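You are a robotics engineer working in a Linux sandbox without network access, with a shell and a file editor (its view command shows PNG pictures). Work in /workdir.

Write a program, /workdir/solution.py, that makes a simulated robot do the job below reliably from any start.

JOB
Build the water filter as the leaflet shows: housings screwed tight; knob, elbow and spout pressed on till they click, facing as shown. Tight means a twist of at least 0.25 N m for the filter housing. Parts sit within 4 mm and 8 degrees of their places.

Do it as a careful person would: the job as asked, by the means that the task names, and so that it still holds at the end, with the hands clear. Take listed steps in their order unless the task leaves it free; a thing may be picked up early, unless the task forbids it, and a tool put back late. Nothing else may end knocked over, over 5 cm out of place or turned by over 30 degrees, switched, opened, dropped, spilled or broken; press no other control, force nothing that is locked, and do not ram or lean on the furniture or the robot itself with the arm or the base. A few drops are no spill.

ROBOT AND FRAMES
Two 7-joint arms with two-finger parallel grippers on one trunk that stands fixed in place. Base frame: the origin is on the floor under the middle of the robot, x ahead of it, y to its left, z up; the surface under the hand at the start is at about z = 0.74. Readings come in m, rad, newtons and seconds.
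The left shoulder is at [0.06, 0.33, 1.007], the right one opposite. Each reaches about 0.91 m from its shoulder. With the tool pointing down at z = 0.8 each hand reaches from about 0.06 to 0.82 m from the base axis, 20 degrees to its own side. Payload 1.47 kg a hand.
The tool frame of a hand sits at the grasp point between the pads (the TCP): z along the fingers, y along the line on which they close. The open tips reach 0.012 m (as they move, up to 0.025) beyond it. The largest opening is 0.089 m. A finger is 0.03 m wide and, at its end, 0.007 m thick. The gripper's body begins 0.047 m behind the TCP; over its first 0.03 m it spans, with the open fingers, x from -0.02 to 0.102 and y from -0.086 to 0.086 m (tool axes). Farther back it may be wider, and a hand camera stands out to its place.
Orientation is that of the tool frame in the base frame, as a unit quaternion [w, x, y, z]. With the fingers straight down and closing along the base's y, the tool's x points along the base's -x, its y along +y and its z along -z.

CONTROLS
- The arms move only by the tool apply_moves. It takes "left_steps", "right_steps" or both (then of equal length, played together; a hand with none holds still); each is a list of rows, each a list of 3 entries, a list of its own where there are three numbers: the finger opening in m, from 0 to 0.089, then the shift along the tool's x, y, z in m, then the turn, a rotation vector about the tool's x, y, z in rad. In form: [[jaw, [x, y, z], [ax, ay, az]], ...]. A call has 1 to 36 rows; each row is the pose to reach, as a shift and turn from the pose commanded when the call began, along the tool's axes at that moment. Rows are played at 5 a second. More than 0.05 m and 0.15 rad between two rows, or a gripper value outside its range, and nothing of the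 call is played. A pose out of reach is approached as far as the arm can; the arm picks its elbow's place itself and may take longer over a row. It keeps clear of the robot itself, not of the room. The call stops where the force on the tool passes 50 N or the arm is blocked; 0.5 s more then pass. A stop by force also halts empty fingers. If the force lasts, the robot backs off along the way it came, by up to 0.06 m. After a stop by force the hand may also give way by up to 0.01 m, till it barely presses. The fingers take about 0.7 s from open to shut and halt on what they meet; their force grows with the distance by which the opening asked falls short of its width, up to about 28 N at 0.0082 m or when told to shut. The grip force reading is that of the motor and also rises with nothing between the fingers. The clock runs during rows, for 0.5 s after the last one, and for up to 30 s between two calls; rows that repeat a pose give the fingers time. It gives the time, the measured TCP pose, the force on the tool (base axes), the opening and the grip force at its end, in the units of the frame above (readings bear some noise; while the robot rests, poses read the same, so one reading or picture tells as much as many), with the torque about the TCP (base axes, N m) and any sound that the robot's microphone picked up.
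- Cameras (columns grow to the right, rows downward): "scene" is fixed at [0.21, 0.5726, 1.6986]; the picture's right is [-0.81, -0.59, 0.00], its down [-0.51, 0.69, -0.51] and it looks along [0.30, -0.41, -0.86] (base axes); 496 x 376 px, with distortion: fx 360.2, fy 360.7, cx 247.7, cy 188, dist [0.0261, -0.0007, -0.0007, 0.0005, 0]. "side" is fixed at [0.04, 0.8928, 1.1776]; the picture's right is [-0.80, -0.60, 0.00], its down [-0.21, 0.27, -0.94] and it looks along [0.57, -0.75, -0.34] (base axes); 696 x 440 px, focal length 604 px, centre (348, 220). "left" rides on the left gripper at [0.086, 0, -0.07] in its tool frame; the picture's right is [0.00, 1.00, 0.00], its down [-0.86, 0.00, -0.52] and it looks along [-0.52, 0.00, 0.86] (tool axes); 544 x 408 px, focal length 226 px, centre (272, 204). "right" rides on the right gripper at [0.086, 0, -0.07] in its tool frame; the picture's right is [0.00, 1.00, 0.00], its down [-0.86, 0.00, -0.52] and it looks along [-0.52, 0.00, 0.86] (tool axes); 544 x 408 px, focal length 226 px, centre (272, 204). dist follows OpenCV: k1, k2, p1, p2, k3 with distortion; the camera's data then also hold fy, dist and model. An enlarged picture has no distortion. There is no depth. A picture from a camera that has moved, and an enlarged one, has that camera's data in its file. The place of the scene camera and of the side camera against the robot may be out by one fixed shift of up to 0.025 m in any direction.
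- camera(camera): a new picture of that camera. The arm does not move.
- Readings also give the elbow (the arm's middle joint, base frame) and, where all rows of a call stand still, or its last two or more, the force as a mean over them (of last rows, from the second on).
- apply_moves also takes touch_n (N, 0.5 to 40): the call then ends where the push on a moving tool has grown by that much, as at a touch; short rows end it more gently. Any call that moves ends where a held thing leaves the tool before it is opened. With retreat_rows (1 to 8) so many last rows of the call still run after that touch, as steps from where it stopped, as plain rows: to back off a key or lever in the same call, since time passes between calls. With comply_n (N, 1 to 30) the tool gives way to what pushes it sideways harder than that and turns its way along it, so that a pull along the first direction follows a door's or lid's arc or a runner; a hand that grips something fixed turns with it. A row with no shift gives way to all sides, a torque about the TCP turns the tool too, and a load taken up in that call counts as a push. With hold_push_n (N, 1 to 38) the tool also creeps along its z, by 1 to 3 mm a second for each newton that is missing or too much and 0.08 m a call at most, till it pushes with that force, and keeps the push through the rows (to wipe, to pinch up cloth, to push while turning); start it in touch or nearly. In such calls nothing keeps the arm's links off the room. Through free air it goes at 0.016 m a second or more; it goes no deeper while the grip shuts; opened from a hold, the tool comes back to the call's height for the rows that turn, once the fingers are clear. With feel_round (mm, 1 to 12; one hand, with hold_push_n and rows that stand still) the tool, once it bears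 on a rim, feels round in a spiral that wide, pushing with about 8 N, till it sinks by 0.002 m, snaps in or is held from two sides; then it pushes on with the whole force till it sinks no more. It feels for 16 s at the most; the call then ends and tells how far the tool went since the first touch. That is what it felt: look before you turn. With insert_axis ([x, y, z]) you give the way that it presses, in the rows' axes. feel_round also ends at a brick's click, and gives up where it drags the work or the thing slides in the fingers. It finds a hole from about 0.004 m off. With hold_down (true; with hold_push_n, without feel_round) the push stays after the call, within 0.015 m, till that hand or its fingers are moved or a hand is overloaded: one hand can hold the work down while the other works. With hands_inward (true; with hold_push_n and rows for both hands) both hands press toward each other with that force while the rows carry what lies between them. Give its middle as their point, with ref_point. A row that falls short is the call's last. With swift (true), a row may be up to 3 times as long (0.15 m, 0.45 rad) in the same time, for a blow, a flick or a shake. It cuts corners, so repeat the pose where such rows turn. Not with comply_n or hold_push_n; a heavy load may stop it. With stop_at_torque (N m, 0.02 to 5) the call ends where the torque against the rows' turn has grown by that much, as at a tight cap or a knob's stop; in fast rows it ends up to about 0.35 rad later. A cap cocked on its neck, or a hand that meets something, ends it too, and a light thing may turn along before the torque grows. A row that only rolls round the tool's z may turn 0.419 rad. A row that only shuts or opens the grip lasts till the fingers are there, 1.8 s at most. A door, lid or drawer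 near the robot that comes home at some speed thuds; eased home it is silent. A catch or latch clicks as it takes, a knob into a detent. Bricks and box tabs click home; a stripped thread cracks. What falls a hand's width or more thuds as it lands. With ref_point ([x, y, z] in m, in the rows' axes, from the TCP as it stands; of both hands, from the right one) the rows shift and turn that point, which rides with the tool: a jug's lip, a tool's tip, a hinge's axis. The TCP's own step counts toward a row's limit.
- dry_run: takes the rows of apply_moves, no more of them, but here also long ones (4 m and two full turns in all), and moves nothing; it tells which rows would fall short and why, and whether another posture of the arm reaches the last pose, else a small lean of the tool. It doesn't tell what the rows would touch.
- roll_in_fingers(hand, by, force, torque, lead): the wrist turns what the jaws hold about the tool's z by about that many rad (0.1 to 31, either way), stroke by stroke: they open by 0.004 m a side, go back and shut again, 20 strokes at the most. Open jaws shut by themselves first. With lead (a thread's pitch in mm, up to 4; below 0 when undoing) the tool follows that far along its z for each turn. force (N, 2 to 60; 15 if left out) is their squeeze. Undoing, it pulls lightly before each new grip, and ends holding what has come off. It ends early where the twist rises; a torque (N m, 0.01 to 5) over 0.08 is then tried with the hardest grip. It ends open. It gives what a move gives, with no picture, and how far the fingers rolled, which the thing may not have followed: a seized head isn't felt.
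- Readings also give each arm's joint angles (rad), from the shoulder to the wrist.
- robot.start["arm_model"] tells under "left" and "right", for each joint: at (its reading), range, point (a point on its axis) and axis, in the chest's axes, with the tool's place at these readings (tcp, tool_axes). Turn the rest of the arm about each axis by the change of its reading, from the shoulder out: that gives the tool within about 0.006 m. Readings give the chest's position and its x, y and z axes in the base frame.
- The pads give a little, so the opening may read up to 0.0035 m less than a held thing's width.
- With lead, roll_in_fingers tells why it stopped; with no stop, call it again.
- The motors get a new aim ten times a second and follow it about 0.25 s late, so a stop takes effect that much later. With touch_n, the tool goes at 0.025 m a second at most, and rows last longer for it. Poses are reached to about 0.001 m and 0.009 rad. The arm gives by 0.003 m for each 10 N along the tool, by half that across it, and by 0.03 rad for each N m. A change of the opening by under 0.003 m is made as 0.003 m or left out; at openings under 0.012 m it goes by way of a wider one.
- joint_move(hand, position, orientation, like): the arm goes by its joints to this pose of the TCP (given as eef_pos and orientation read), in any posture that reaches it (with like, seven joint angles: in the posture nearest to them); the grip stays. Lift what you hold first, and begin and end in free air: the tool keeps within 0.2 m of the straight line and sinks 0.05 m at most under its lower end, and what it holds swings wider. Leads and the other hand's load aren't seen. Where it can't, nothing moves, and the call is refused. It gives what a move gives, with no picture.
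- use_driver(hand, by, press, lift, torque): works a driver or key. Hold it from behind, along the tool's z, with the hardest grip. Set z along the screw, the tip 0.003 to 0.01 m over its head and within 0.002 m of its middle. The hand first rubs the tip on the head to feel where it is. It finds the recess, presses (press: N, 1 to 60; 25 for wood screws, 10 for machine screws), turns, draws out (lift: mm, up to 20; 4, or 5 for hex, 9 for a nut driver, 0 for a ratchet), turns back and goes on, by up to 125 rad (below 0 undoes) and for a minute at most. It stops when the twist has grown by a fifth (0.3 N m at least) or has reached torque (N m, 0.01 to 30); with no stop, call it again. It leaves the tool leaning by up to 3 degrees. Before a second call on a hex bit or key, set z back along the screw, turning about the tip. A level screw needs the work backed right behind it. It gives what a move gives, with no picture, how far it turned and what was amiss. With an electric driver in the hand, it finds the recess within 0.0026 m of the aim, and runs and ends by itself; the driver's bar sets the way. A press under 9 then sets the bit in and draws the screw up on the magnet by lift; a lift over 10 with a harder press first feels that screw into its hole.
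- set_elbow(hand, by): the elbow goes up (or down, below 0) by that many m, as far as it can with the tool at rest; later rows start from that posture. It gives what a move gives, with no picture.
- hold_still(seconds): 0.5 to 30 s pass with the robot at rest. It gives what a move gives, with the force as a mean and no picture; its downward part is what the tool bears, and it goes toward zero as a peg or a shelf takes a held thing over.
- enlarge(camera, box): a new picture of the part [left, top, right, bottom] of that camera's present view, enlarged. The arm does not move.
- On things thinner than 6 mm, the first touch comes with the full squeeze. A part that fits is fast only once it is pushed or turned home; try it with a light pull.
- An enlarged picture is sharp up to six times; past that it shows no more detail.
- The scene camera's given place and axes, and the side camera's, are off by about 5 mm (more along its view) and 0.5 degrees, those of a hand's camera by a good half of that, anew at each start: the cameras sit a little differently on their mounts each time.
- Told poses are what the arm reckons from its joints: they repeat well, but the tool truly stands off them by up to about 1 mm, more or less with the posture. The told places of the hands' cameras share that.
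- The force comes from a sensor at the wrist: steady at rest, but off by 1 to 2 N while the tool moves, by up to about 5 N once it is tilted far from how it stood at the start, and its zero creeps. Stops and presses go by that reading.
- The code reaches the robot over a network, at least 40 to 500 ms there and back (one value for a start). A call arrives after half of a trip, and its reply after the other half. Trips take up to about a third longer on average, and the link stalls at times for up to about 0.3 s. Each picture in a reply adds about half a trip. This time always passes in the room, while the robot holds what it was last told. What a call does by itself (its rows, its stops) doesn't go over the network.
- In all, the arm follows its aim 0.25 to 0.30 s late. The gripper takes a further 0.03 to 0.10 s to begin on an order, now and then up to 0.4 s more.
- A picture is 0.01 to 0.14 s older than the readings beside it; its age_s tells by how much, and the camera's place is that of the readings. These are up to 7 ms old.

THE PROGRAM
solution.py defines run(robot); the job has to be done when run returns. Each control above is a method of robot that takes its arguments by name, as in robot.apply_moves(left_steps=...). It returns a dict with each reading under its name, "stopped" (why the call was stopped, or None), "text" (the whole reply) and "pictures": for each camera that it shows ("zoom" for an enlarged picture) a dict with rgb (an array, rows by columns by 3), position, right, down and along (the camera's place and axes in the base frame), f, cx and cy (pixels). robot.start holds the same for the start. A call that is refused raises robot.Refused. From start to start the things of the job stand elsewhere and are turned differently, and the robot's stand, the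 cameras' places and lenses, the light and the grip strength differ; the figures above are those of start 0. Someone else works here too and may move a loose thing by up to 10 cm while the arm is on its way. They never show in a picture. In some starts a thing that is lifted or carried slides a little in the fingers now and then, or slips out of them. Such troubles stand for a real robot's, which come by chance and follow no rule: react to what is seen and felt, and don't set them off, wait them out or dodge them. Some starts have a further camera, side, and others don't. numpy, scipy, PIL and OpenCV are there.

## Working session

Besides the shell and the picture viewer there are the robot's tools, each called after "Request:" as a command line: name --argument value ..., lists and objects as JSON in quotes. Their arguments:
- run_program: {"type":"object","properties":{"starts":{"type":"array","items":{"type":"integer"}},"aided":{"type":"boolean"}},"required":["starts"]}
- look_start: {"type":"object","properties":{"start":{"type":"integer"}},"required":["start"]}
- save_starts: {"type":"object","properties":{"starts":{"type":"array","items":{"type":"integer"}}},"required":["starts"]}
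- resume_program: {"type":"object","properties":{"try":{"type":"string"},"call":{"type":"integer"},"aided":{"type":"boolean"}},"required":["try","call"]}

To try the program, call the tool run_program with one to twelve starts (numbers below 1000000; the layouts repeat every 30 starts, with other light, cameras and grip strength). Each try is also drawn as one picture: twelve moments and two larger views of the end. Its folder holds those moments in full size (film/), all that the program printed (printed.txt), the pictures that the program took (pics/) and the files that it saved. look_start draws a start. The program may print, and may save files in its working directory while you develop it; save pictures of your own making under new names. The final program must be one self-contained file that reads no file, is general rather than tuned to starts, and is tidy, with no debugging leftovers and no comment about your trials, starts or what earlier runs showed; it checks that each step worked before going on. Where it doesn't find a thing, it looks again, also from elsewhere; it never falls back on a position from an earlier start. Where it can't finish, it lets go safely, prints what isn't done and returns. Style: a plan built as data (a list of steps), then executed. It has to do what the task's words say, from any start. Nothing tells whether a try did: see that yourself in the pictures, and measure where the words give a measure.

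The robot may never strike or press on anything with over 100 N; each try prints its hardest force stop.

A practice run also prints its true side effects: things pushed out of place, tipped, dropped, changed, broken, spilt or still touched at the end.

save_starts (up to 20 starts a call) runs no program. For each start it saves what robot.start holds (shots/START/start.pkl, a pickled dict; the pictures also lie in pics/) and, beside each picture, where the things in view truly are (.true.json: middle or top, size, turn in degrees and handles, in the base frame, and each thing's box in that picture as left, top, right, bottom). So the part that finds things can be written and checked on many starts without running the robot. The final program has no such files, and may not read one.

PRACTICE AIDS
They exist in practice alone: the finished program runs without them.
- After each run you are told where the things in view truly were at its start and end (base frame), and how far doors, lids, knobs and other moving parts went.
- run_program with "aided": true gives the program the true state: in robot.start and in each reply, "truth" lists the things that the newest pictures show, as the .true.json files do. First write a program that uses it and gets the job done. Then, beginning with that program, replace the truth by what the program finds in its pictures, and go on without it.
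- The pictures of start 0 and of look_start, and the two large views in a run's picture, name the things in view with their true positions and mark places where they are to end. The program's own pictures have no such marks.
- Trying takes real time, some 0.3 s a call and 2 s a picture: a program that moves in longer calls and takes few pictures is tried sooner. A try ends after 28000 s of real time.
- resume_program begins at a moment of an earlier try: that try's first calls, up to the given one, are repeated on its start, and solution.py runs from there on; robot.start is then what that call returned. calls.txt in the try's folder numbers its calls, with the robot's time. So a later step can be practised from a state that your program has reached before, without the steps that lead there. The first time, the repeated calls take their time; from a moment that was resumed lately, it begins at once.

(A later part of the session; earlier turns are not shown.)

Request:
run_program --starts '[10,11,12,13,14,15,16,17,18,19,30,34]' --aided true

```text
start 10: the program ran to its end; ended at 2026 s after 874 calls; force stops 0; side effects: none; picture: runs/020_start10/film.png
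truly, at the start (base frame, m): sealing ring middle [0.706, 0.045, 0.762], turned -87.0 degrees; white cartridge middle [0.467, 0.395, 0.777], turned -137.0 degrees; end plug middle [0.389, 0.087, 0.749], turned 44.0 degrees; sealing ring middle [0.709, -0.04, 0.762], turned -87.0 degrees; black cartridge middle [0.643, 0.167, 0.777], turned 76.0 degrees; end plug middle [0.509, 0.162, 0.749], turned -130.0 degrees; sealing ring middle [0.713, -0.125, 0.762], turned -87.0 degrees; blue cartridge middle [0.729, 0.14, 0.777], turned -33.0 degrees; end plug middle [0.433, 0.194, 0.749], turned -117.0 degrees; drip cup middle [0.739, 0.357, 0.75], turned -150.0 degrees; drip grate middle [0.642, 0.367, 0.747], turned 92.0 degrees; filter housing middle [0.445, -0.311, 0.767], turned -3.0 degrees; filter housing middle [0.508, -0.404, 0.767], turned 179.0 degrees; filter housing middle [0.504, -0.521, 0.767], turned -156.0 degrees; tap knob middle [0.703, -0.204, 0.749], turned -142.0 degrees; inlet elbow middle [0.632, -0.273, 0.76], turned 59.0 degrees
truly, at the end (base frame, m): sealing ring middle [0.589, -0.099, 0.774], turned 164.0 degrees; white cartridge middle [0.59, 0.07, 0.809], turned -167.0 degrees; end plug middle [0.589, -0.015, 0.847], turned 59.0 degrees; sealing ring middle [0.589, -0.015, 0.774], turned -75.0 degrees; black cartridge middle [0.589, -0.015, 0.809], turned 61.0 degrees; end plug middle [0.59, 0.069, 0.847], turned -130.0 degrees; sealing ring middle [0.59, 0.069, 0.774], turned -119.0 degrees; blue cartridge middle [0.589, -0.1, 0.809], turned -78.0 degrees; end plug middle [0.589, -0.1, 0.847], turned -163.0 degrees; drip cup middle [0.517, -0.186, 0.788], turned 10.0 degrees; drip grate middle [0.642, 0.367, 0.747], turned 92.0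 degrees; filter housing middle [0.589, -0.1, 0.825], turned 9.0 degrees; filter housing middle [0.59, -0.015, 0.825], turned 6.0 degrees; filter housing middle [0.59, 0.07, 0.825], turned 25.0 degrees; tap knob middle [0.518, -0.1, 0.786], turned -112.0 degrees; inlet elbow middle [0.52, 0.096, 0.795], turned -93.0 degrees
/workdir/runs/020_start10
cup into its seat: the drip cup does not sit in its place
cup into its seat: the drip cup does not go in
cup into its seat: the drip cup does not sit in its place
cup into its seat: the drip cup does not sit in its place
cup into its seat: the drip cup does not go in
cup into its seat: the drip cup does not go in
cup into its seat: the drip cup does not go in
Not done from this step on: cup into its seat.

start 11: the program ran to its end; ended at 2514 s after 1096 calls; force stops 0; side effects: none; picture: runs/020_start11/film.png
truly, at the start (base frame, m): sealing ring middle [0.704, 0.147, 0.762], turned -79.0 degrees; white cartridge middle [0.558, 0.538, 0.777], turned 168.0 degrees; end plug middle [0.743, 0.349, 0.749], turned -159.0 degrees; sealing ring middle [0.719, 0.063, 0.762], turned -79.0 degrees; black cartridge middle [0.668, 0.469, 0.777], turned 77.0 degrees; end plug middle [0.392, 0.239, 0.749], turned 85.0 degrees; sealing ring middle [0.735, -0.02, 0.762], turned -79.0 degrees; blue cartridge middle [0.518, 0.366, 0.777], turned -77.0 degrees; end plug middle [0.382, 0.45, 0.749], turned 86.0 degrees; drip cup middle [0.655, 0.314, 0.75], turned 162.0 degrees; drip grate middle [0.808, 0.446, 0.747], turned 12.0 degrees; filter housing middle [0.398, 0.01, 0.767], turned -6.0 degrees; filter housing middle [0.396, -0.175, 0.767], turned 157.0 degrees; filter housing middle [0.503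, -0.416, 0.767], turned 94.0 degrees; tap knob middle [0.606, -0.288, 0.749], turned 48.0 degrees; inlet elbow middle [0.538, -0.097, 0.748], turned -65.0 degrees
truly, at the end (base frame, m): sealing ring middle [0.587, 0.221, 0.774], turned -170.0 degrees; white cartridge middle [0.588, 0.221, 0.809], turned 137.0 degrees; end plug middle [0.588, 0.051, 0.847], turned 169.0 degrees; sealing ring middle [0.588, 0.136, 0.774], turned -90.0 degrees; black cartridge middle [0.588, 0.136, 0.809], turned 47.0 degrees; end plug middle [0.588, 0.22, 0.847], turned 91.0 degrees; sealing ring middle [0.589, 0.051, 0.774], turned -61.0 degrees; blue cartridge middle [0.589, 0.051, 0.809], turned -110.0 degrees; end plug middle [0.589, 0.136, 0.847], turned 58.0 degrees; drip cup middle [0.53, -0.029, 0.782], turned 15.0 degrees; drip grate middle [0.808, 0.446, 0.747], turned 12.0 degrees; filter housing middle [0.589, 0.051, 0.825], turned -161.0 degrees; filter housing middle [0.588, 0.221, 0.825], turned -136.0 degrees; filter housing middle [0.588, 0.136, 0.825], turned -127.0 degrees; tap knob middle [0.518, 0.05, 0.786], turned -72.0 degrees; inlet elbow middle [0.517, 0.246, 0.795], turned -94.0 degrees
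/workdir/runs/020_start11
ring round the right nec: the sealing ring slipped out of the fingers
elbow pressed into the i: the inlet elbow slipped out of the fingers
elbow pressed into the i: the inlet elbow was not found
elbow pressed into the i: the inlet elbow is not where it was
elbow pressed into the i: the right hand cannot reach its place
cup into its seat: the drip cup does not sit in its place
cup into its seat: the drip cup does not sit in its place
cup into its seat: the drip cup does not sit in its place
cup into its seat: the drip cup does not sit in its place
cup into its seat: the drip cup does not go in
cup into its seat: the drip cup does not sit in its place
cup into its seat: the drip cup does not sit in its place
Not done from this step on: cup into its seat.

start 12: the program ran to its end; ended at 2014 s after 864 calls; force stops 0; side effects: none; picture: runs/020_start12/film.png
truly, at the start (base frame, m): sealing ring middle [0.698, 0.032, 0.762], turned -86.0 degrees; white cartridge middle [0.367, -0.017, 0.777], turned 119.0 degrees; end plug middle [0.843, 0.154, 0.749], turned -108.0 degrees; sealing ring middle [0.703, -0.052, 0.762], turned -86.0 degrees; black cartridge middle [0.374, 0.394, 0.777], turned -13.0 degrees; end plug middle [0.524, 0.388, 0.749], turned -144.0 degrees; sealing ring middle [0.709, -0.137, 0.762], turned -86.0 degrees; blue cartridge middle [0.345, 0.132, 0.777], turned 2.0 degrees; end plug middle [0.548, 0.313, 0.749], turned 169.0 degrees; drip cup middle [0.537, 0.173, 0.75], turned 57.0 degrees; drip grate middle [0.643, 0.278, 0.747], turned 34.0 degrees; filter housing middle [0.388, -0.201, 0.767], turned -168.0 degrees; filter housing middle [0.683, -0.571, 0.767], turned -169.0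 degrees; filter housing middle [0.448, -0.313, 0.767], turned 158.0 degrees; tap knob middle [0.491, -0.491, 0.749], turned -13.0 degrees; inlet elbow middle [0.702, -0.457, 0.748], turned 96.0 degrees
truly, at the end (base frame, m): sealing ring middle [0.59, -0.015, 0.774], turned 155.0 degrees; white cartridge middle [0.59, 0.07, 0.809], turned 134.0 degrees; end plug middle [0.59, -0.101, 0.847], turned 169.0 degrees; sealing ring middle [0.588, -0.1, 0.774], turned -180.0 degrees; black cartridge middle [0.59, -0.015, 0.809], turned -59.0 degrees; end plug middle [0.59, 0.07, 0.847], turned -170.0 degrees; sealing ring middle [0.589, 0.07, 0.774], turned -141.0 degrees; blue cartridge middle [0.59, -0.1, 0.809], turned -118.0 degrees; end plug middle [0.59, -0.015, 0.847], turned 78.0 degrees; drip cup middle [0.529, -0.18, 0.782], turned 113.0 degrees; drip grate middle [0.643, 0.278, 0.747], turned 34.0 degrees; filter housing middle [0.59, -0.1, 0.825], turned -118.0 degrees; filter housing middle [0.59, 0.07, 0.825], turned -141.0 degrees; filter housing middle [0.59, -0.015, 0.825], turned -162.0 degrees; tap knob middle [0.519, -0.1, 0.786], turned 92.0 degrees; inlet elbow middle [0.519, 0.095, 0.795], turned -91.0 degrees
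/workdir/runs/020_start12
plug into the white cart: the end plug did not come between the fingers
cup into its seat: the drip cup does not sit in its place
cup into its seat: the drip cup does not sit in its place
cup into its seat: the drip cup does not sit in its place
cup into its seat: the drip cup does not go in
cup into its seat: the drip cup does not go in
cup into its seat: the drip cup does not go in
cup into its seat: the drip cup does not sit in its place
Not done from this step on: cup into its seat.

start 13: the program ran to its end; ended at 1941 s after 845 calls; force stops 1, the hardest at 50 N; side effects: none; picture: runs/020_start13/film.png
truly, at the start (base frame, m): sealing ring middle [0.709, 0.22, 0.762], turned -94.0 degrees; white cartridge middle [0.393, 0.157, 0.777], turned -73.0 degrees; end plug middle [0.365, 0.259, 0.749], turned -170.0 degrees; sealing ring middle [0.703, 0.135, 0.762], turned -94.0 degrees; black cartridge middle [0.65, 0.379, 0.777], turned 115.0 degrees; end plug middle [0.425, 0.072, 0.749], turned -12.0 degrees; sealing ring middle [0.697, 0.051, 0.762], turned -94.0 degrees; blue cartridge middle [0.452, 0.397, 0.777], turned -88.0 degrees; end plug middle [0.602, 0.462, 0.749], turned -7.0 degrees; drip cup middle [0.641, 0.58, 0.75], turned 85.0 degrees; drip grate middle [0.386, 0.557, 0.747], turned 86.0 degrees; filter housing middle [0.392, -0.164, 0.767], turned -26.0 degrees; filter housing middle [0.75, -0.339, 0.767], turned -152.0 degrees; filter housing middle [0.359, -0.284, 0.767], turned 30.0 degrees; tap knob middle [0.423, -0.008, 0.749], turned -127.0 degrees; inlet elbow middle [0.578, -0.103, 0.748], turned -82.0 degrees
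truly, at the end (base frame, m): sealing ring middle [0.589, 0.221, 0.774], turned 177.0 degrees; white cartridge middle [0.589, 0.22, 0.809], turned -57.0 degrees; end plug middle [0.588, 0.135, 0.847], turned 174.0 degrees; sealing ring middle [0.588, 0.135, 0.774], turned -173.0 degrees; black cartridge middle [0.588, 0.135, 0.809], turned 87.0 degrees; end plug middle [0.588, 0.22, 0.847], turned 18.0 degrees; sealing ring middle [0.589, 0.051, 0.774], turned -49.0 degrees; blue cartridge middle [0.589, 0.05, 0.809], turned -118.0 degrees; end plug middle [0.589, 0.05, 0.847], turned -56.0 degrees; drip cup middle [0.641, 0.58, 0.75], turned 85.0 degrees; drip grate middle [0.386, 0.557, 0.747], turned 86.0 degrees; filter housing middle [0.589, 0.135, 0.825], turned 21.0 degrees; filter housing middle [0.589, 0.22, 0.825], turned 25.0 degrees; filter housing middle [0.589, 0.05, 0.825], turned 21.0 degrees; tap knob middle [0.518, 0.05, 0.786], turned 53.0 degrees; inlet elbow middle [0.56, 0.264, 0.78], turned -42.0 degrees
/workdir/runs/020_start13
elbow pressed into the i: the left hand cannot reach its place
elbow pressed into the i: the inlet elbow does not sit in its place
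elbow pressed into the i: the inlet elbow does not sit in its place
elbow pressed into the i: the inlet elbow does not sit in its place
elbow pressed into the i: the inlet elbow is not where it was
elbow pressed into the i: the inlet elbow does not sit in its place
elbow pressed into the i: the inlet elbow was not found
Not done from this step on: elbow pressed into the inlet.

start 14: the program ran to its end; ended at 2181 s after 916 calls; force stops 0; side effects: none; picture: runs/020_start14/film.png
truly, at the start (base frame, m): sealing ring middle [0.702, 0.252, 0.762], turned -87.0 degrees; white cartridge middle [0.685, 0.439, 0.777], turned -65.0 degrees; end plug middle [0.615, 0.488, 0.749], turned 72.0 degrees; sealing ring middle [0.705, 0.167, 0.762], turned -87.0 degrees; black cartridge middle [0.502, 0.61, 0.777], turned -56.0 degrees; end plug middle [0.391, 0.184, 0.749], turned 91.0 degrees; sealing ring middle [0.709, 0.082, 0.762], turned -87.0 degrees; blue cartridge middle [0.837, 0.455, 0.777], turned 46.0 degrees; end plug middle [0.627, 0.391, 0.749], turned -87.0 degrees; drip cup middle [0.502, 0.385, 0.75], turned 83.0 degrees; drip grate middle [0.616, 0.63, 0.747], turned 106.0 degrees; filter housing middle [0.388, 0.076, 0.767], turned -76.0 degrees; filter housing middle [0.83, -0.135, 0.767], turned 106.0 degrees; filter housing middle [0.536, -0.102, 0.767], turned -2.0 degrees; tap knob middle [0.403, -0.105, 0.749], turned 177.0 degrees; inlet elbow middle [0.438, -0.29, 0.748], turned -87.0 degrees
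truly, at the end (base frame, m): sealing ring middle [0.59, 0.27, 0.774], turned -114.0 degrees; white cartridge middle [0.59, 0.27, 0.809], turned -102.0 degrees; end plug middle [0.589, 0.101, 0.847], turned 27.0 degrees; sealing ring middle [0.59, 0.186, 0.774], turned -175.0 degrees; black cartridge middle [0.59, 0.185, 0.809], turned -103.0 degrees; end plug middle [0.59, 0.185, 0.847], turned 106.0 degrees; sealing ring middle [0.589, 0.1, 0.774], turned -179.0 degrees; blue cartridge middle [0.589, 0.101, 0.809], turned 63.0 degrees; end plug middle [0.591, 0.27, 0.847], turned -132.0 degrees; drip cup middle [0.502, 0.385, 0.75], turned 83.0 degrees; drip grate middle [0.616, 0.63, 0.747], turned 106.0 degrees; filter housing middle [0.59, 0.27, 0.825], turned -125.0 degrees; filter housing middle [0.589, 0.1, 0.825], turned -139.0 degrees; filter housing middle [0.59, 0.185, 0.825], turned -175.0 degrees; tap knob middle [0.518, 0.101, 0.786], turned 11.0 degrees; inlet elbow middle [0.37, 0.146, 0.748], turned -49.0 degrees
/workdir/runs/020_start14
blue cartridge into the : the blue cartridge slipped out of the fingers
housing screwed onto the: the right hand met something
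housing screwed onto the: the filter housing is not where it was
housing screwed onto the: the filter housing lies another way than it seemed
elbow pressed into the i: the inlet elbow slipped out of the fingers
elbow pressed into the i: the inlet elbow does not come free
elbow pressed into the i: the inlet elbow does not sit in its place
elbow pressed into the i: the inlet elbow does not sit in its place
elbow pressed into the i: the inlet elbow does not sit in its place
elbow pressed into the i: the inlet elbow does not sit in its place
elbow pressed into the i: the left hand was stopped on its way
letting go: the inlet elbow slipped out of the fingers
Not done from this step on: elbow pressed into the inlet.

start 15: the program ran to its end; ended at 1809 s after 878 calls; force stops 0; side effects: none; picture: runs/020_start15/film.png
truly, at the start (base frame, m): sealing ring middle [0.76, 0.32, 0.762], turned -85.0 degrees; white cartridge middle [0.453, 0.348, 0.777], turned 20.0 degrees; end plug middle [0.447, 0.22, 0.749], turned -28.0 degrees; sealing ring middle [0.767, 0.235, 0.762], turned -85.0 degrees; black cartridge middle [0.661, 0.402, 0.777], turned 169.0 degrees; end plug middle [0.663, 0.472, 0.749], turned -50.0 degrees; sealing ring middle [0.775, 0.15, 0.762], turned -85.0 degrees; blue cartridge middle [0.528, 0.453, 0.777], turned 59.0 degrees; end plug middle [0.559, 0.591, 0.749], turned 71.0 degrees; drip cup middle [0.734, 0.435, 0.75], turned -105.0 degrees; drip grate middle [0.686, 0.556, 0.747], turned 174.0 degrees; filter housing middle [0.402, -0.026, 0.767], turned -38.0 degrees; filter housing middle [0.541, -0.166, 0.767], turned 8.0 degrees; filter housing middle [0.414, -0.178, 0.767], turned -74.0 degrees; tap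 knob middle [0.729, 0.015, 0.749], turned 118.0 degrees; inlet elbow middle [0.638, -0.125, 0.748], turned 95.0 degrees
truly, at the end (base frame, m): sealing ring middle [0.636, 0.271, 0.774], turned 4.0 degrees; white cartridge middle [0.636, 0.27, 0.809], turned 5.0 degrees; end plug middle [0.636, 0.269, 0.847], turned 108.0 degrees; sealing ring middle [0.636, 0.185, 0.774], turned -96.0 degrees; black cartridge middle [0.637, 0.185, 0.809], turned -55.0 degrees; end plug middle [0.637, 0.186, 0.847], turned -5.0 degrees; sealing ring middle [0.638, 0.1, 0.774], turned -80.0 degrees; blue cartridge middle [0.638, 0.1, 0.809], turned 179.0 degrees; end plug middle [0.638, 0.1, 0.847], turned 87.0 degrees; drip cup middle [0.734, 0.435, 0.75], turned -105.0 degrees; drip grate middle [0.686, 0.556, 0.747], turned 174.0 degrees; filter housing middle [0.637, 0.185, 0.825], turned 24.0 degrees; filter housing middle [0.638, 0.1, 0.825], turned 25.0 degrees; filter housing middle [0.636, 0.27, 0.825], turned 24.0 degrees; tap knob middle [0.567, 0.099, 0.786], turned 149.0 degrees; inlet elbow middle [0.566, 0.294, 0.796], turned -93.0 degrees
/workdir/runs/020_start15
ring round the middle ne: the sealing ring stays caught on the rim
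plug into the white cart: the end plug does not sit in its place
elbow pressed into the i: the inlet elbow is not where it was
elbow pressed into the i: the inlet elbow does not sit in its place
elbow pressed into the i: the inlet elbow does not sit in its place
elbow pressed into the i: the inlet elbow does not sit in its place
elbow pressed into the i: the inlet elbow does not come free
elbow pressed into the i: the inlet elbow does not come free
elbow pressed into the i: the inlet elbow does not come free
Not done from this step on: elbow pressed into the inlet.

start 16: the program ran to its end; ended at 2635 s after 1116 calls; force stops 0; side effects: none; picture: runs/020_start16/film.png
truly, at the start (base frame, m): sealing ring middle [0.71, 0.206, 0.762], turned -88.0 degrees; white cartridge middle [0.849, 0.33, 0.777], turned 143.0 degrees; end plug middle [0.428, 0.149, 0.749], turned -166.0 degrees; sealing ring middle [0.713, 0.121, 0.762], turned -88.0 degrees; black cartridge middle [0.466, 0.439, 0.777], turned 30.0 degrees; end plug middle [0.861, 0.218, 0.749], turned 4.0 degrees; sealing ring middle [0.715, 0.036, 0.762], turned -88.0 degrees; blue cartridge middle [0.385, 0.316, 0.777], turned 119.0 degrees; end plug middle [0.776, 0.458, 0.749], turned 100.0 degrees; drip cup middle [0.67, 0.367, 0.75], turned -137.0 degrees; drip grate middle [0.528, 0.297, 0.747], turned -53.0 degrees; filter housing middle [0.388, -0.392, 0.767], turned 72.0 degrees; filter housing middle [0.352, -0.249, 0.767], turned 102.0 degrees; filter housing middle [0.425, -0.129, 0.767], turned 146.0 degrees; tap knob middle [0.542, -0.207, 0.749], turned 27.0 degrees; inlet elbow middle [0.551, -0.261, 0.748], turned -104.0 degrees
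truly, at the end (base frame, m): sealing ring middle [0.59, 0.17, 0.774], turned -147.0 degrees; white cartridge middle [0.59, 0.17, 0.809], turned 172.0 degrees; end plug middle [0.59, 0.17, 0.847], turned -152.0 degrees; sealing ring middle [0.59, 0.086, 0.774], turned 151.0 degrees; black cartridge middle [0.59, 0.085, 0.809], turned -16.0 degrees; end plug middle [0.59, 0.0, 0.847], turned 12.0 degrees; sealing ring middle [0.59, 0.001, 0.774], turned -43.0 degrees; blue cartridge middle [0.59, 0.0, 0.809], turned 89.0 degrees; end plug middle [0.59, 0.085, 0.847], turned 69.0 degrees; drip cup middle [0.529, -0.08, 0.782], turned 115.0 degrees; drip grate middle [0.528, 0.297, 0.747], turned -53.0 degrees; filter housing middle [0.59, 0.0, 0.825], turned -80.0 degrees; filter housing middle [0.59, 0.085, 0.825], turned -155.0 degrees; filter housing middle [0.589, 0.17, 0.825], turned -126.0 degrees; tap knob middle [0.519, 0.0, 0.786], turned 57.0 degrees; inlet elbow middle [0.519, 0.195, 0.795], turned -93.0 degrees
/workdir/runs/020_start16
plug into the blue cartr: the end plug did not come between the fingers
plug into the blue cartr: the blue cartridge is not in its place
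plug into the blue cartr: the blue cartridge is not in its place
plug into the blue cartr: the blue cartridge is not in its place
plug into the blue cartr: the blue cartridge is not in its place
plug into the blue cartr: the blue cartridge is not in its place
cup into its seat: the drip cup does not sit in its place
cup into its seat: the drip cup does not go in
cup into its seat: the drip cup does not go in
cup into its seat: the drip cup does not go in
cup into its seat: the drip cup does not sit in its place
cup into its seat: the drip cup does not sit in its place
cup into its seat: the drip cup does not sit in its place
Not done from this step on: cup into its seat.

start 17: the program ran to its end; ended at 2323 s after 1068 calls; force stops 0; side effects: none; picture: runs/020_start17/film.png
truly, at the start (base frame, m): sealing ring middle [0.726, 0.156, 0.762], turned -90.0 degrees; white cartridge middle [0.766, 0.513, 0.777], turned -86.0 degrees; end plug middle [0.795, 0.359, 0.749], turned 28.0 degrees; sealing ring middle [0.726, 0.071, 0.762], turned -90.0 degrees; black cartridge middle [0.432, 0.12, 0.777], turned 2.0 degrees; end plug middle [0.378, 0.441, 0.749], turned -169.0 degrees; sealing ring middle [0.725, -0.014, 0.762], turned -90.0 degrees; blue cartridge middle [0.703, 0.384, 0.777], turned 127.0 degrees; end plug middle [0.612, 0.577, 0.749], turned 156.0 degrees; drip cup middle [0.601, 0.378, 0.75], turned -75.0 degrees; drip grate middle [0.565, 0.485, 0.747], turned 39.0 degrees; filter housing middle [0.523, -0.16, 0.789], turned -103.0 degrees; filter housing middle [0.409, -0.284, 0.767], turned -8.0 degrees; filter housing middle [0.363, -0.096, 0.767], turned 129.0 degrees; tap knob middle [0.407, 0.047, 0.749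], turned 105.0 degrees; inlet elbow middle [0.728, -0.113, 0.748], turned -90.0 degrees
truly, at the end (base frame, m): sealing ring middle [0.59, 0.221, 0.774], turned -179.0 degrees; white cartridge middle [0.591, 0.221, 0.809], turned -86.0 degrees; end plug middle [0.59, 0.051, 0.847], turned 30.0 degrees; sealing ring middle [0.589, 0.137, 0.774], turned -59.0 degrees; black cartridge middle [0.59, 0.136, 0.809], turned 16.0 degrees; end plug middle [0.59, 0.221, 0.847], turned 161.0 degrees; sealing ring middle [0.59, 0.051, 0.774], turned -91.0 degrees; blue cartridge middle [0.59, 0.051, 0.809], turned 98.0 degrees; end plug middle [0.59, 0.136, 0.847], turned 114.0 degrees; drip cup middle [0.529, -0.028, 0.782], turned -139.0 degrees; drip grate middle [0.525, -0.028, 0.796], turned -15.0 degrees; filter housing middle [0.591, 0.221, 0.825], turned -116.0 degrees; filter housing middle [0.59, 0.136, 0.825], turned -125.0 degrees; filter housing middle [0.59, 0.051, 0.825], turned -109.0 degrees; tap knob middle [0.519, 0.051, 0.786], turned -150.0 degrees; inlet elbow middle [0.52, 0.247, 0.795], turned -93.0 degrees
/workdir/runs/020_start17
housing screwed onto the: the left hand cannot reach its place
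cup into its seat: the drip cup does not sit in its place
cup into its seat: the drip cup does not sit in its place
grate onto the cup: the drip grate does not come free
spout pressed into the o: the spout did not click
spout pressed into the o: the spout does not sit in its place
spout pressed into the o: the spout does not come free
spout pressed into the o: the spout does not sit in its place
spout pressed into the o: the spout does not come free
The water filter is built.

start 18: the program ran to its end; ended at 1775 s after 785 calls; force stops 0; side effects: none; picture: runs/020_start18/film.png
truly, at the start (base frame, m): sealing ring middle [0.695, 0.115, 0.762], turned -86.0 degrees; white cartridge middle [0.535, 0.366, 0.777], turned -63.0 degrees; end plug middle [0.556, 0.266, 0.749], turned 65.0 degrees; sealing ring middle [0.701, 0.03, 0.762], turned -86.0 degrees; black cartridge middle [0.413, 0.433, 0.777], turned 99.0 degrees; end plug middle [0.595, 0.366, 0.749], turned 0.0 degrees; sealing ring middle [0.708, -0.054, 0.762], turned -86.0 degrees; blue cartridge middle [0.567, 0.511, 0.777], turned -179.0 degrees; end plug middle [0.656, 0.307, 0.749], turned -176.0 degrees; drip cup middle [0.707, 0.224, 0.75], turned -36.0 degrees; drip grate middle [0.325, 0.201, 0.747], turned 96.0 degrees; filter housing middle [0.335, -0.054, 0.767], turned 111.0 degrees; filter housing middle [0.447, -0.212, 0.767], turned 0.0 degrees; filter housing middle [0.728, -0.373, 0.767], turned 26.0 degrees; tap knob middle [0.759, -0.144, 0.749], turned 102.0 degrees; inlet elbow middle [0.423, -0.037, 0.748], turned 87.0 degrees
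truly, at the end (base frame, m): sealing ring middle [0.59, 0.17, 0.774], turned -178.0 degrees; white cartridge middle [0.591, 0.169, 0.809], turned -75.0 degrees; end plug middle [0.591, 0.169, 0.847], turned 67.0 degrees; sealing ring middle [0.59, 0.0, 0.774], turned -43.0 degrees; black cartridge middle [0.59, 0.084, 0.809], turned 53.0 degrees; end plug middle [0.59, -0.001, 0.847], turned -31.0 degrees; sealing ring middle [0.59, 0.084, 0.774], turned -170.0 degrees; blue cartridge middle [0.59, -0.001, 0.809], turned 135.0 degrees; end plug middle [0.59, 0.084, 0.847], turned 153.0 degrees; drip cup middle [0.525, -0.081, 0.785], turned -132.0 degrees; drip grate middle [0.325, 0.201, 0.747], turned 96.0 degrees; filter housing middle [0.591, 0.17, 0.825], turned -126.0 degrees; filter housing middle [0.591, 0.085, 0.825], turned -140.0 degrees; filter housing middle [0.59, 0.0, 0.825], turned -88.0 degrees; tap knob middle [0.519, 0.0, 0.786], turned 12.0 degrees; inlet elbow middle [0.521, 0.195, 0.795], turned -93.0 degrees
/workdir/runs/020_start18
cup into its seat: the drip cup does not sit in its place
cup into its seat: the drip cup does not sit in its place
cup into its seat: the drip cup does not sit in its place
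cup into its seat: the drip cup does not sit in its place
cup into its seat: the drip cup does not sit in its place
cup into its seat: the drip cup does not sit in its place
cup into its seat: the drip cup does not go in
Not done from this step on: cup into its seat.

start 19: the program ran to its end; ended at 1569 s after 697 calls; force stops 0; side effects: none; picture: runs/020_start19/film.png
truly, at the start (base frame, m): sealing ring middle [0.691, 0.064, 0.762], turned -90.0 degrees; white cartridge middle [0.688, 0.366, 0.777], turned 57.0 degrees; end plug middle [0.583, 0.457, 0.749], turned 139.0 degrees; sealing ring middle [0.691, -0.021, 0.762], turned -90.0 degrees; black cartridge middle [0.771, 0.379, 0.777], turned -101.0 degrees; end plug middle [0.442, 0.149, 0.749], turned -82.0 degrees; sealing ring middle [0.69, -0.106, 0.762], turned -90.0 degrees; blue cartridge middle [0.644, 0.432, 0.777], turned -6.0 degrees; end plug middle [0.706, 0.215, 0.749], turned 166.0 degrees; drip cup middle [0.598, 0.272, 0.75], turned -11.0 degrees; drip grate middle [0.431, 0.314, 0.747], turned 174.0 degrees; filter housing middle [0.529, -0.33, 0.767], turned 164.0 degrees; filter housing middle [0.423, -0.025, 0.767], turned -176.0 degrees; filter housing middle [0.413, -0.153, 0.767], turned 87.0 degrees; tap knob middle [0.637, -0.468, 0.749], turned 147.0 degrees; inlet elbow middle [0.705, -0.407, 0.748], turned 71.0 degrees
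truly, at the end (base frame, m): sealing ring middle [0.591, 0.12, 0.774], turned 134.0 degrees; white cartridge middle [0.591, 0.12, 0.809], turned 27.0 degrees; end plug middle [0.59, -0.05, 0.847], turned 79.0 degrees; sealing ring middle [0.589, -0.05, 0.774], turned -135.0 degrees; black cartridge middle [0.59, 0.035, 0.809], turned -73.0 degrees; end plug middle [0.59, 0.035, 0.847], turned -82.0 degrees; sealing ring middle [0.59, 0.035, 0.774], turned -45.0 degrees; blue cartridge middle [0.59, -0.05, 0.809], turned -66.0 degrees; end plug middle [0.591, 0.12, 0.847], turned 149.0 degrees; drip cup middle [0.529, -0.129, 0.782], turned -45.0 degrees; drip grate middle [0.529, -0.129, 0.793], turned 127.0 degrees; filter housing middle [0.59, -0.05, 0.825], turned -83.0 degrees; filter housing middle [0.59, 0.12, 0.825], turned -141.0 degrees; filter housing middle [0.59, 0.035, 0.825], turned -82.0 degrees; tap knob middle [0.519, -0.049, 0.786], turned -109.0 degrees; inlet elbow middle [0.52, 0.146, 0.795], turned -93.0 degrees
/workdir/runs/020_start19
The water filter is built.

start 30: the program ran to its end; ended at 1677 s after 756 calls; force stops 0; side effects: none; picture: runs/020_start30/film.png
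truly, at the start (base frame, m): sealing ring middle [0.717, 0.11, 0.762], turned -94.0 degrees; white cartridge middle [0.474, 0.524, 0.777], turned 176.0 degrees; end plug middle [0.429, 0.315, 0.749], turned 124.0 degrees; sealing ring middle [0.711, 0.025, 0.762], turned -94.0 degrees; black cartridge middle [0.638, 0.265, 0.777], turned -27.0 degrees; end plug middle [0.43, 0.169, 0.749], turned 24.0 degrees; sealing ring middle [0.705, -0.059, 0.762], turned -94.0 degrees; blue cartridge middle [0.56, 0.388, 0.777], turned 143.0 degrees; end plug middle [0.752, 0.371, 0.749], turned -52.0 degrees; drip cup middle [0.831, 0.449, 0.75], turned 58.0 degrees; drip grate middle [0.601, 0.532, 0.747], turned 105.0 degrees; filter housing middle [0.525, -0.185, 0.789], turned -90.0 degrees; filter housing middle [0.351, -0.035, 0.767], turned 85.0 degrees; filter housing middle [0.329, -0.184, 0.767], turned -130.0 degrees; tap knob middle [0.765, -0.244, 0.749], turned 132.0 degrees; inlet elbow middle [0.449, -0.351, 0.748], turned -37.0 degrees
truly, at the end (base frame, m): sealing ring middle [0.59, 0.171, 0.774], turned -180.0 degrees; white cartridge middle [0.589, 0.17, 0.809], turned 132.0 degrees; end plug middle [0.589, 0.084, 0.847], turned 95.0 degrees; sealing ring middle [0.59, 0.001, 0.774], turned -73.0 degrees; black cartridge middle [0.59, 0.085, 0.809], turned -41.0 degrees; end plug middle [0.589, 0.169, 0.847], turned 40.0 degrees; sealing ring middle [0.59, 0.085, 0.774], turned -100.0 degrees; blue cartridge middle [0.59, 0.0, 0.809], turned 113.0 degrees; end plug middle [0.589, -0.002, 0.855], turned -84.0 degrees; drip cup middle [0.53, -0.08, 0.782], turned 67.0 degrees; drip grate middle [0.529, -0.08, 0.793], turned 47.0 degrees; filter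 housing middle [0.589, 0.17, 0.825], turned -86.0 degrees; filter housing middle [0.59, 0.085, 0.825], turned -146.0 degrees; filter housing middle [0.59, 0.0, 0.825], turned -81.0 degrees; tap knob middle [0.519, 0.0, 0.786], turned 42.0 degrees; inlet elbow middle [0.519, 0.195, 0.795], turned -91.0 degrees
/workdir/runs/020_start30
plug into the blue cartr: the end plug slipped out of the fingers
cup into its seat: the drip cup does not go in
cup into its seat: the drip cup does not go in
The water filter is built.

start 34: the program ran to its end; ended at 2405 s after 944 calls; force stops 0; side effects: none; picture: runs/020_start34/film.png
truly, at the start (base frame, m): sealing ring middle [0.7, 0.034, 0.762], turned -90.0 degrees; white cartridge middle [0.773, 0.45, 0.777], turned -1.0 degrees; end plug middle [0.686, 0.26, 0.749], turned -145.0 degrees; sealing ring middle [0.7, -0.051, 0.762], turned -90.0 degrees; black cartridge middle [0.398, 0.341, 0.777], turned -147.0 degrees; end plug middle [0.644, 0.474, 0.749], turned 92.0 degrees; sealing ring middle [0.701, -0.136, 0.762], turned -90.0 degrees; blue cartridge middle [0.429, 0.071, 0.777], turned -6.0 degrees; end plug middle [0.745, 0.127, 0.749], turned 38.0 degrees; drip cup middle [0.623, 0.329, 0.75], turned -10.0 degrees; drip grate middle [0.345, 0.09, 0.747], turned 135.0 degrees; filter housing middle [0.388, -0.232, 0.767], turned -114.0 degrees; filter housing middle [0.39, -0.061, 0.767], turned -67.0 degrees; filter housing middle [0.367, -0.401, 0.767], turned 142.0 degrees; tap knob middle [0.735, -0.217, 0.749], turned -75.0 degrees; inlet elbow middle [0.592, -0.285, 0.76], turned -168.0 degrees
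truly, at the end (base frame, m): sealing ring middle [0.589, -0.05, 0.774], turned -46.0 degrees; white cartridge middle [0.59, 0.12, 0.809], turned 15.0 degrees; end plug middle [0.59, 0.12, 0.847], turned -160.0 degrees; sealing ring middle [0.59, 0.035, 0.774], turned -171.0 degrees; black cartridge middle [0.589, 0.035, 0.809], turned -177.0 degrees; end plug middle [0.589, -0.05, 0.847], turned 33.0 degrees; sealing ring middle [0.589, 0.121, 0.774], turned -136.0 degrees; blue cartridge middle [0.589, -0.05, 0.809], turned -21.0 degrees; end plug middle [0.589, 0.035, 0.847], turned 54.0 degrees; drip cup middle [0.528, -0.13, 0.782], turned -86.0 degrees; drip grate middle [0.529, -0.13, 0.793], turned 135.0 degrees; filter housing middle [0.589, 0.035, 0.825], turned -102.0 degrees; filter housing middle [0.589, 0.12, 0.825], turned -171.0 degrees; filter housing middle [0.589, -0.05, 0.825], turned -95.0 degrees; tap knob middle [0.518, -0.05, 0.786], turned -60.0 degrees; inlet elbow middle [0.519, 0.146, 0.795], turned -93.0 degrees
/workdir/runs/020_start34
cup into its seat: the drip cup does not sit in its place
cup into its seat: the drip cup does not sit in its place
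spout pressed into the o: the spout does not sit in its place
spout pressed into the o: the spout does not come free
spout pressed into the o: the spout does not come free
spout pressed into the o: the spout did not click
spout pressed into the o: the spout did not click
spout pressed into the o: no hand can take the spout there
spout pressed into the o: no hand can take the spout there
Not done from this step on: spout pressed into the outlet.
```

```bash
cd /workdir; cat tools/ctx.sh; grep -n "BASE moved" runs/020_start1[0128]/log.txt | cut -c1-120 | tail -32; W=210 tools/ctx.sh 020 12 "TAKE.*drip cup" 6 40 1
```

```text
#!/bin/bash
# ctx.sh run start pattern before [after] [nth]
f=/workdir/runs/$1_start$2/log.txt; n=$(grep -n -- "$3" $f | sed -n "${6:-1}p" | cut -d: -f1)
sed -n "$((n-$4)),$((n+${5:-0}))p" $f | tr -s ' ' | sed 's/; the commanded pose.*//; s/stopped in row/row/; s/ hand out of reach, approached as far as the arm can//' | cut -c1-${W:-170}
runs/020_start10/log.txt:461:[400 1000s] BASE moved [-0.2 -1.6  0. ] [ 0.    0.   -0.06]
runs/020_start10/log.txt:500:[434 1051s] BASE moved [-3.3 -2.3  0. ] [ 0.    0.   -2.01]
runs/020_start10/log.txt:593:[510 1216s] BASE moved [-0.4 -1.9  0. ] [ 0.    0.   -0.59]
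runs/020_start10/log.txt:646:[555 1319s] BASE moved [-2.2  0.1  0. ] [ 0.    0.   -0.95]
runs/020_start10/log.txt:718:[608 1451s] BASE moved [ 3.2  0.6 -0. ] [0.   0.   1.64]
runs/020_start10/log.txt:753:[639 1510s] BASE moved [-1.3 -0.5  0. ] [ 0.    0.   -0.68]
runs/020_start11/log.txt:430:[375 884s] BASE moved [-2.2  0.2  0. ] [0.   0.   0.64]
runs/020_start11/log.txt:489:[424 1069s] BASE moved [-1.5  0.5 -0. ] [0.   0.   0.38]
runs/020_start11/log.txt:534:[464 1142s] BASE moved [ 0.3 -2.6  0. ] [ 0.    0.   -2.54]
runs/020_start11/log.txt:666:[585 1443s] BASE moved [-2.7  2.3  0. ] [0.   0.   1.02]
runs/020_start11/log.txt:746:[667 1601s] BASE moved [-1.3 -0.7  0. ] [0.   0.   0.88]
runs/020_start11/log.txt:812:[719 1729s] BASE moved [ 4.3 -1.2 -0. ] [ 0.    0.   -1.75]
runs/020_start11/log.txt:884:[777 1851s] BASE moved [-2.1  0.8  0. ] [ 0.    0.   -0.12]
runs/020_start11/log.txt:953:[830 1981s] BASE moved [-1.9  0.  -0. ] [0.   0.   1.19]
runs/020_start11/log.txt:990:[862 2052s] BASE moved [ 1.3 -1.8  0. ] [ 0.   0.  -1.6]
runs/020_start11/log.txt:1059:[915 2186s] BASE moved [-2.2  3.4  0. ] [0.   0.   2.31]
runs/020_start11/log.txt:1096:[948 2253s] BASE moved [ 2.8 -2.8  0. ] [ 0.    0.   -2.05]
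runs/020_start11/log.txt:1169:[1003 2390s] BASE moved [-2. -1.  0.] [0.   0.   1.88]
runs/020_start11/log.txt:1204:[1034 2456s] BASE moved [2.1 0.9 0. ] [ 0.    0.   -1.83]
runs/020_start12/log.txt:539:[472 1195s] BASE moved [-3.3 -2.   0. ] [ 0.    0.   -1.69]
runs/020_start12/log.txt:633:[548 1364s] BASE moved [-1.9 -1.3  0. ] [0.   0.   1.11]
runs/020_start12/log.txt:670:[581 1435s] BASE moved [2.6 0.7 0. ] [ 0.   0.  -0.9]
runs/020_start12/log.txt:705:[612 1490s] BASE moved [-0.9 -1.4 -0. ] [0.   0.   0.32]
runs/020_start12/log.txt:738:[640 1540s] BASE moved [-0.4  1.3 -0. ] [ 0.   0.  -0.9]
runs/020_start12/log.txt:813:[696 1677s] BASE moved [-0.4 -1.5  0. ] [ 0.    0.   -0.59]
runs/020_start12/log.txt:958:[808 1959s] BASE moved [1.8 1.3 0. ] [0.   0.   1.12]
runs/020_start18/log.txt:523:[458 1146s] BASE moved [-1.8 -1.9  0. ] [ 0.   0.  -1.5]
runs/020_start18/log.txt:594:[516 1250s] BASE moved [-3.8  4.3  0. ] [0.   0.   1.72]
runs/020_start18/log.txt:630:[548 1305s] BASE moved [ 4.2 -5.3  0. ] [ 0.    0.   -1.76]
runs/020_start18/log.txt:666:[580 1369s] BASE moved [-1.   1.8  0. ] [ 0.    0.   -0.11]
runs/020_start18/log.txt:704:[611 1436s] BASE moved [ 0.1 -2.   0. ] [ 0.    0.   -0.26]
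runs/020_start18/log.txt:780:[675 1579s] BASE moved [-0.2  2.1  0. ] [0.   0.   0.27]
[544 1354s] . l [0.3314 0.5208 1.0495] w48.0 F [0.6 0.4 0.7] J3 2.3 J7 -1.1 
[545 1358s] . l [0.3311 0.5196 1.0494] w48.0 F [0.8 0.4 0.7] J3 0.0 J7 -1.8 
[546 1362s] . l [0.5766 0.001 0.9226] w48.0 F [0.6 0.2 0.3] J3 0.5 J7 -1.5 
[547 1364s] . l [0.5765 0.0009 0.9225] w48.0 F [0.6 0.3 0.3] J3 0.5 J7 -1.5 
[548 1364s] locate v86 base sup 0.33 col 0.57 moved [-1.3 -1.8 0. ] [0. 0. 1.1] 
[548 1364s] BASE moved [-1.9 -1.3 0. ] [0. 0. 1.11]
[548 1364s] TAKE [0.538 0.174 0.75 ] drip cup l c1.1 g0.0 w55 p10 [yaw59 lean9>yaw164 lean9] to [ 0.522 -0.183 0.772]
[549 1367s] . l [0.5432 0.1834 0.8382] w69.2 F [0.4 0.6 0.9] J3 0.4 J7 -1.9 
[550 1368s] . l [0.5429 0.1836 0.8381] w69.2 F [0.6 0.2 0.3] J3 0.4 J7 -1.9 
[551 1368s] locate v87 drip cup sup 0.74 col 0.77 moved [ 0.3 -0.6 0. ] [0. 0. 0.] TRUTH-est [-1.5 -0.1 0. ] tilt 0 yaw 57.0
[552 1369s] . l [0.5439 0.1825 0.8381] w69.2 F [0.6 0.4 0.5] J3 0.4 J7 -1.9 
[553 1373s] . l [0.5404 0.1779 0.7721] w69.2 F [0.6 0.2 0.7] J3 0.4 J7 -1.8 
[554 1374s] . l [0.5404 0.1772 0.7681] w69.2 F [0.6 0.4 0.5] J3 0.4 J7 -1.8 
[555 1376s] . l [0.5406 0.1764 0.768 ] w69.2 F [0.5 0.6 0.5] J3 0.4 J7 -1.8 
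[556 1378s] . l [0.5406 0.1764 0.7681] w56.0 F [0.6 0.4 0.5] J3 0.4 J7 -1.8 
[557 1380s] . l [0.5405 0.177 0.8032] w56.0 F [0.5 0.4 0.2] J3 0.4 J7 -1.9 
[558 1386s] . l [ 0.52 -0.181 0.8323] w55.6 F [0.5 0.5 0.6] J3 0.2 J7 0.8 
[559 1387s] . l [ 0.5198 -0.181 0.8322] w55.6 F [0.5 0.4 0.4] J3 0.2 J7 0.8 
[560 1387s] locate v88 drip cup HELD sup 0.66 col 0.83 moved [ 0. -0. 10.7] [-0. -0.2 -0. ] TRUTH-est [-0.8 -0.1 -0.5] tilt 0 yaw 157.0
[560 1387s] held v88 drip cup True moved [-0.4 -0.3 0. ] [-0.4 -0.9 -0.1] TRUTH-est [-0.4 -0.5 0.2] tilt 0 yaw 157.0
[561 1389s] . l [ 0.5191 -0.1818 0.8319] w55.6 F [0.6 0.6 0.6] J3 0.2 J7 0.8 
[562 1391s] . l [ 0.519 -0.1818 0.8298] w55.6 F [0.6 0.8 0.6] J3 0.2 J7 0.8 
[563 1392s] . l [ 0.5182 -0.1827 0.8305] w55.6 F [0.6 0.6 0.6] J3 0.2 J7 0.8 
[564 1394s] . l [ 0.5189 -0.1815 0.81 ] w55.6 F [0.7 0.6 0.8] J3 0.2 J7 0.8 
[565 1396s] . l [ 0.5191 -0.1819 0.8066] w55.6 F [0.5 0.6 1.2] J3 0.2 J7 0.8 row 5 (left hand): TOUCH
[566 1398s] . l [ 0.5195 -0.1826 0.8058] w55.6 F [0.5 0.4 1.3] J3 0.2 J7 0.8 row 8 (left hand): TOUCH
[567 1413s] . l [ 0.5269 -0.178 0.8015] w55.2 F [ 0.7 -0.2 0.8] J3 0.2 J7 0.8 row 2 (left hand): it sank and bears again, or is held from two sides; the comm the left tool went since the first touch: [0.0076, 0
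[567 1413s] LOWERED drip cup True [8.3 4.2 1.4]
[568 1414s] . l [ 0.5269 -0.1779 0.8014] w64.4 F [0.9 0.3 0.8] J3 0.2 J7 0.8 
[569 1417s] . l [ 0.5203 -0.1759 0.8716] w64.4 F [0.8 0.4 0.3] J3 0.3 J7 0.8 
[570 1417s] locate v89 drip cup sup 0.44 col 0.83 moved [5.4 3.3 0. ] [0. 0. 0.] TRUTH-est [2.1 0.4 0. ] tilt 0 yaw 155.0
[570 1417s] PRINT cup into its seat: the drip cup does not sit in its place
[571 1423s] . l [0.3302 0.5205 1.0493] w64.4 F [0.8 0.3 0.8] J3 -0.5 J7 -1.5 
[572 1425s] . l [0.3302 0.5204 1.0501] w64.4 F [0.6 0.4 0.7] J3 0.0 J7 -1.8 
[573 1427s] . r [ 0.4462 -0.2709 0.9797] w88.4 F [0.3 0. 0.3] J3 0.1 J7 -2.2 
[575 1429s] . r [ 0.6145 -0.2318 0.9726] w88.4 F [0.2 0. 0.6] J3 0.2 J7 -1.8 
[577 1431s] . r [ 0.5355 -0.1788 0.9748] w88.4 F [0.3 0.1 0.2] J3 0.2 J7 -2.0 
[578 1431s] doubtful v92 []
[578 1431s] claim drip cup 0.65 [ 0.53 -0.179 0.782] z1.0 | drip cup 0.65 [ 0.53 -0.179 0.782] z1.0 | drip cup 0.64 [ 0.53 -0.179 0.782] z1.0 | drip cup 0.58 [ 0.53 -0.179 0.781] z1.0 | drip cup 0.51 [ 0.531 -0
[579 1434s] . r [ 0.5678 -0.1066 0.922 ] w88.4 F [0.2 0.3 0. ] J3 0.3 J7 -1.6 
[580 1435s] . r [ 0.5676 -0.1066 0.9218] w88.4 F [0.4 0.2 0. ] J3 0.3 J7 -1.6 
[581 1435s] locate v93 base sup 0.35 col 0.50 moved [2. 1.1 0. ] [ 0. 0. -0.9] 
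[581 1435s] BASE moved [2.6 0.7 0. ] [ 0. 0. -0.9]
[581 1435s] TAKE [ 0.53 -0.179 0.782] drip cup r c0.5 g0.0 w55 p10 [yaw180 lean9>yaw-76 lean9] to [ 0.522 -0.181 0.772]
[582 1440s] . r [ 0.5209 -0.1788 0.8709] w68.4 F [ 0.3 -0.3 0.6] J3 0.1 J7 0.4 
[583 1440s] . r [ 0.5208 -0.1792 0.8698] w68.4 F [ 0.5 -0.2 0.2] J3 0.1 J7 0.4 
[584 1440s] locate v94 drip cup sup 0.68 col 0.83 moved [ 0.1 -0.2 0. ] [0. 0. 0.] TRUTH-est [-0.2 -0.3 0. ] tilt 0 yaw 155.0
```

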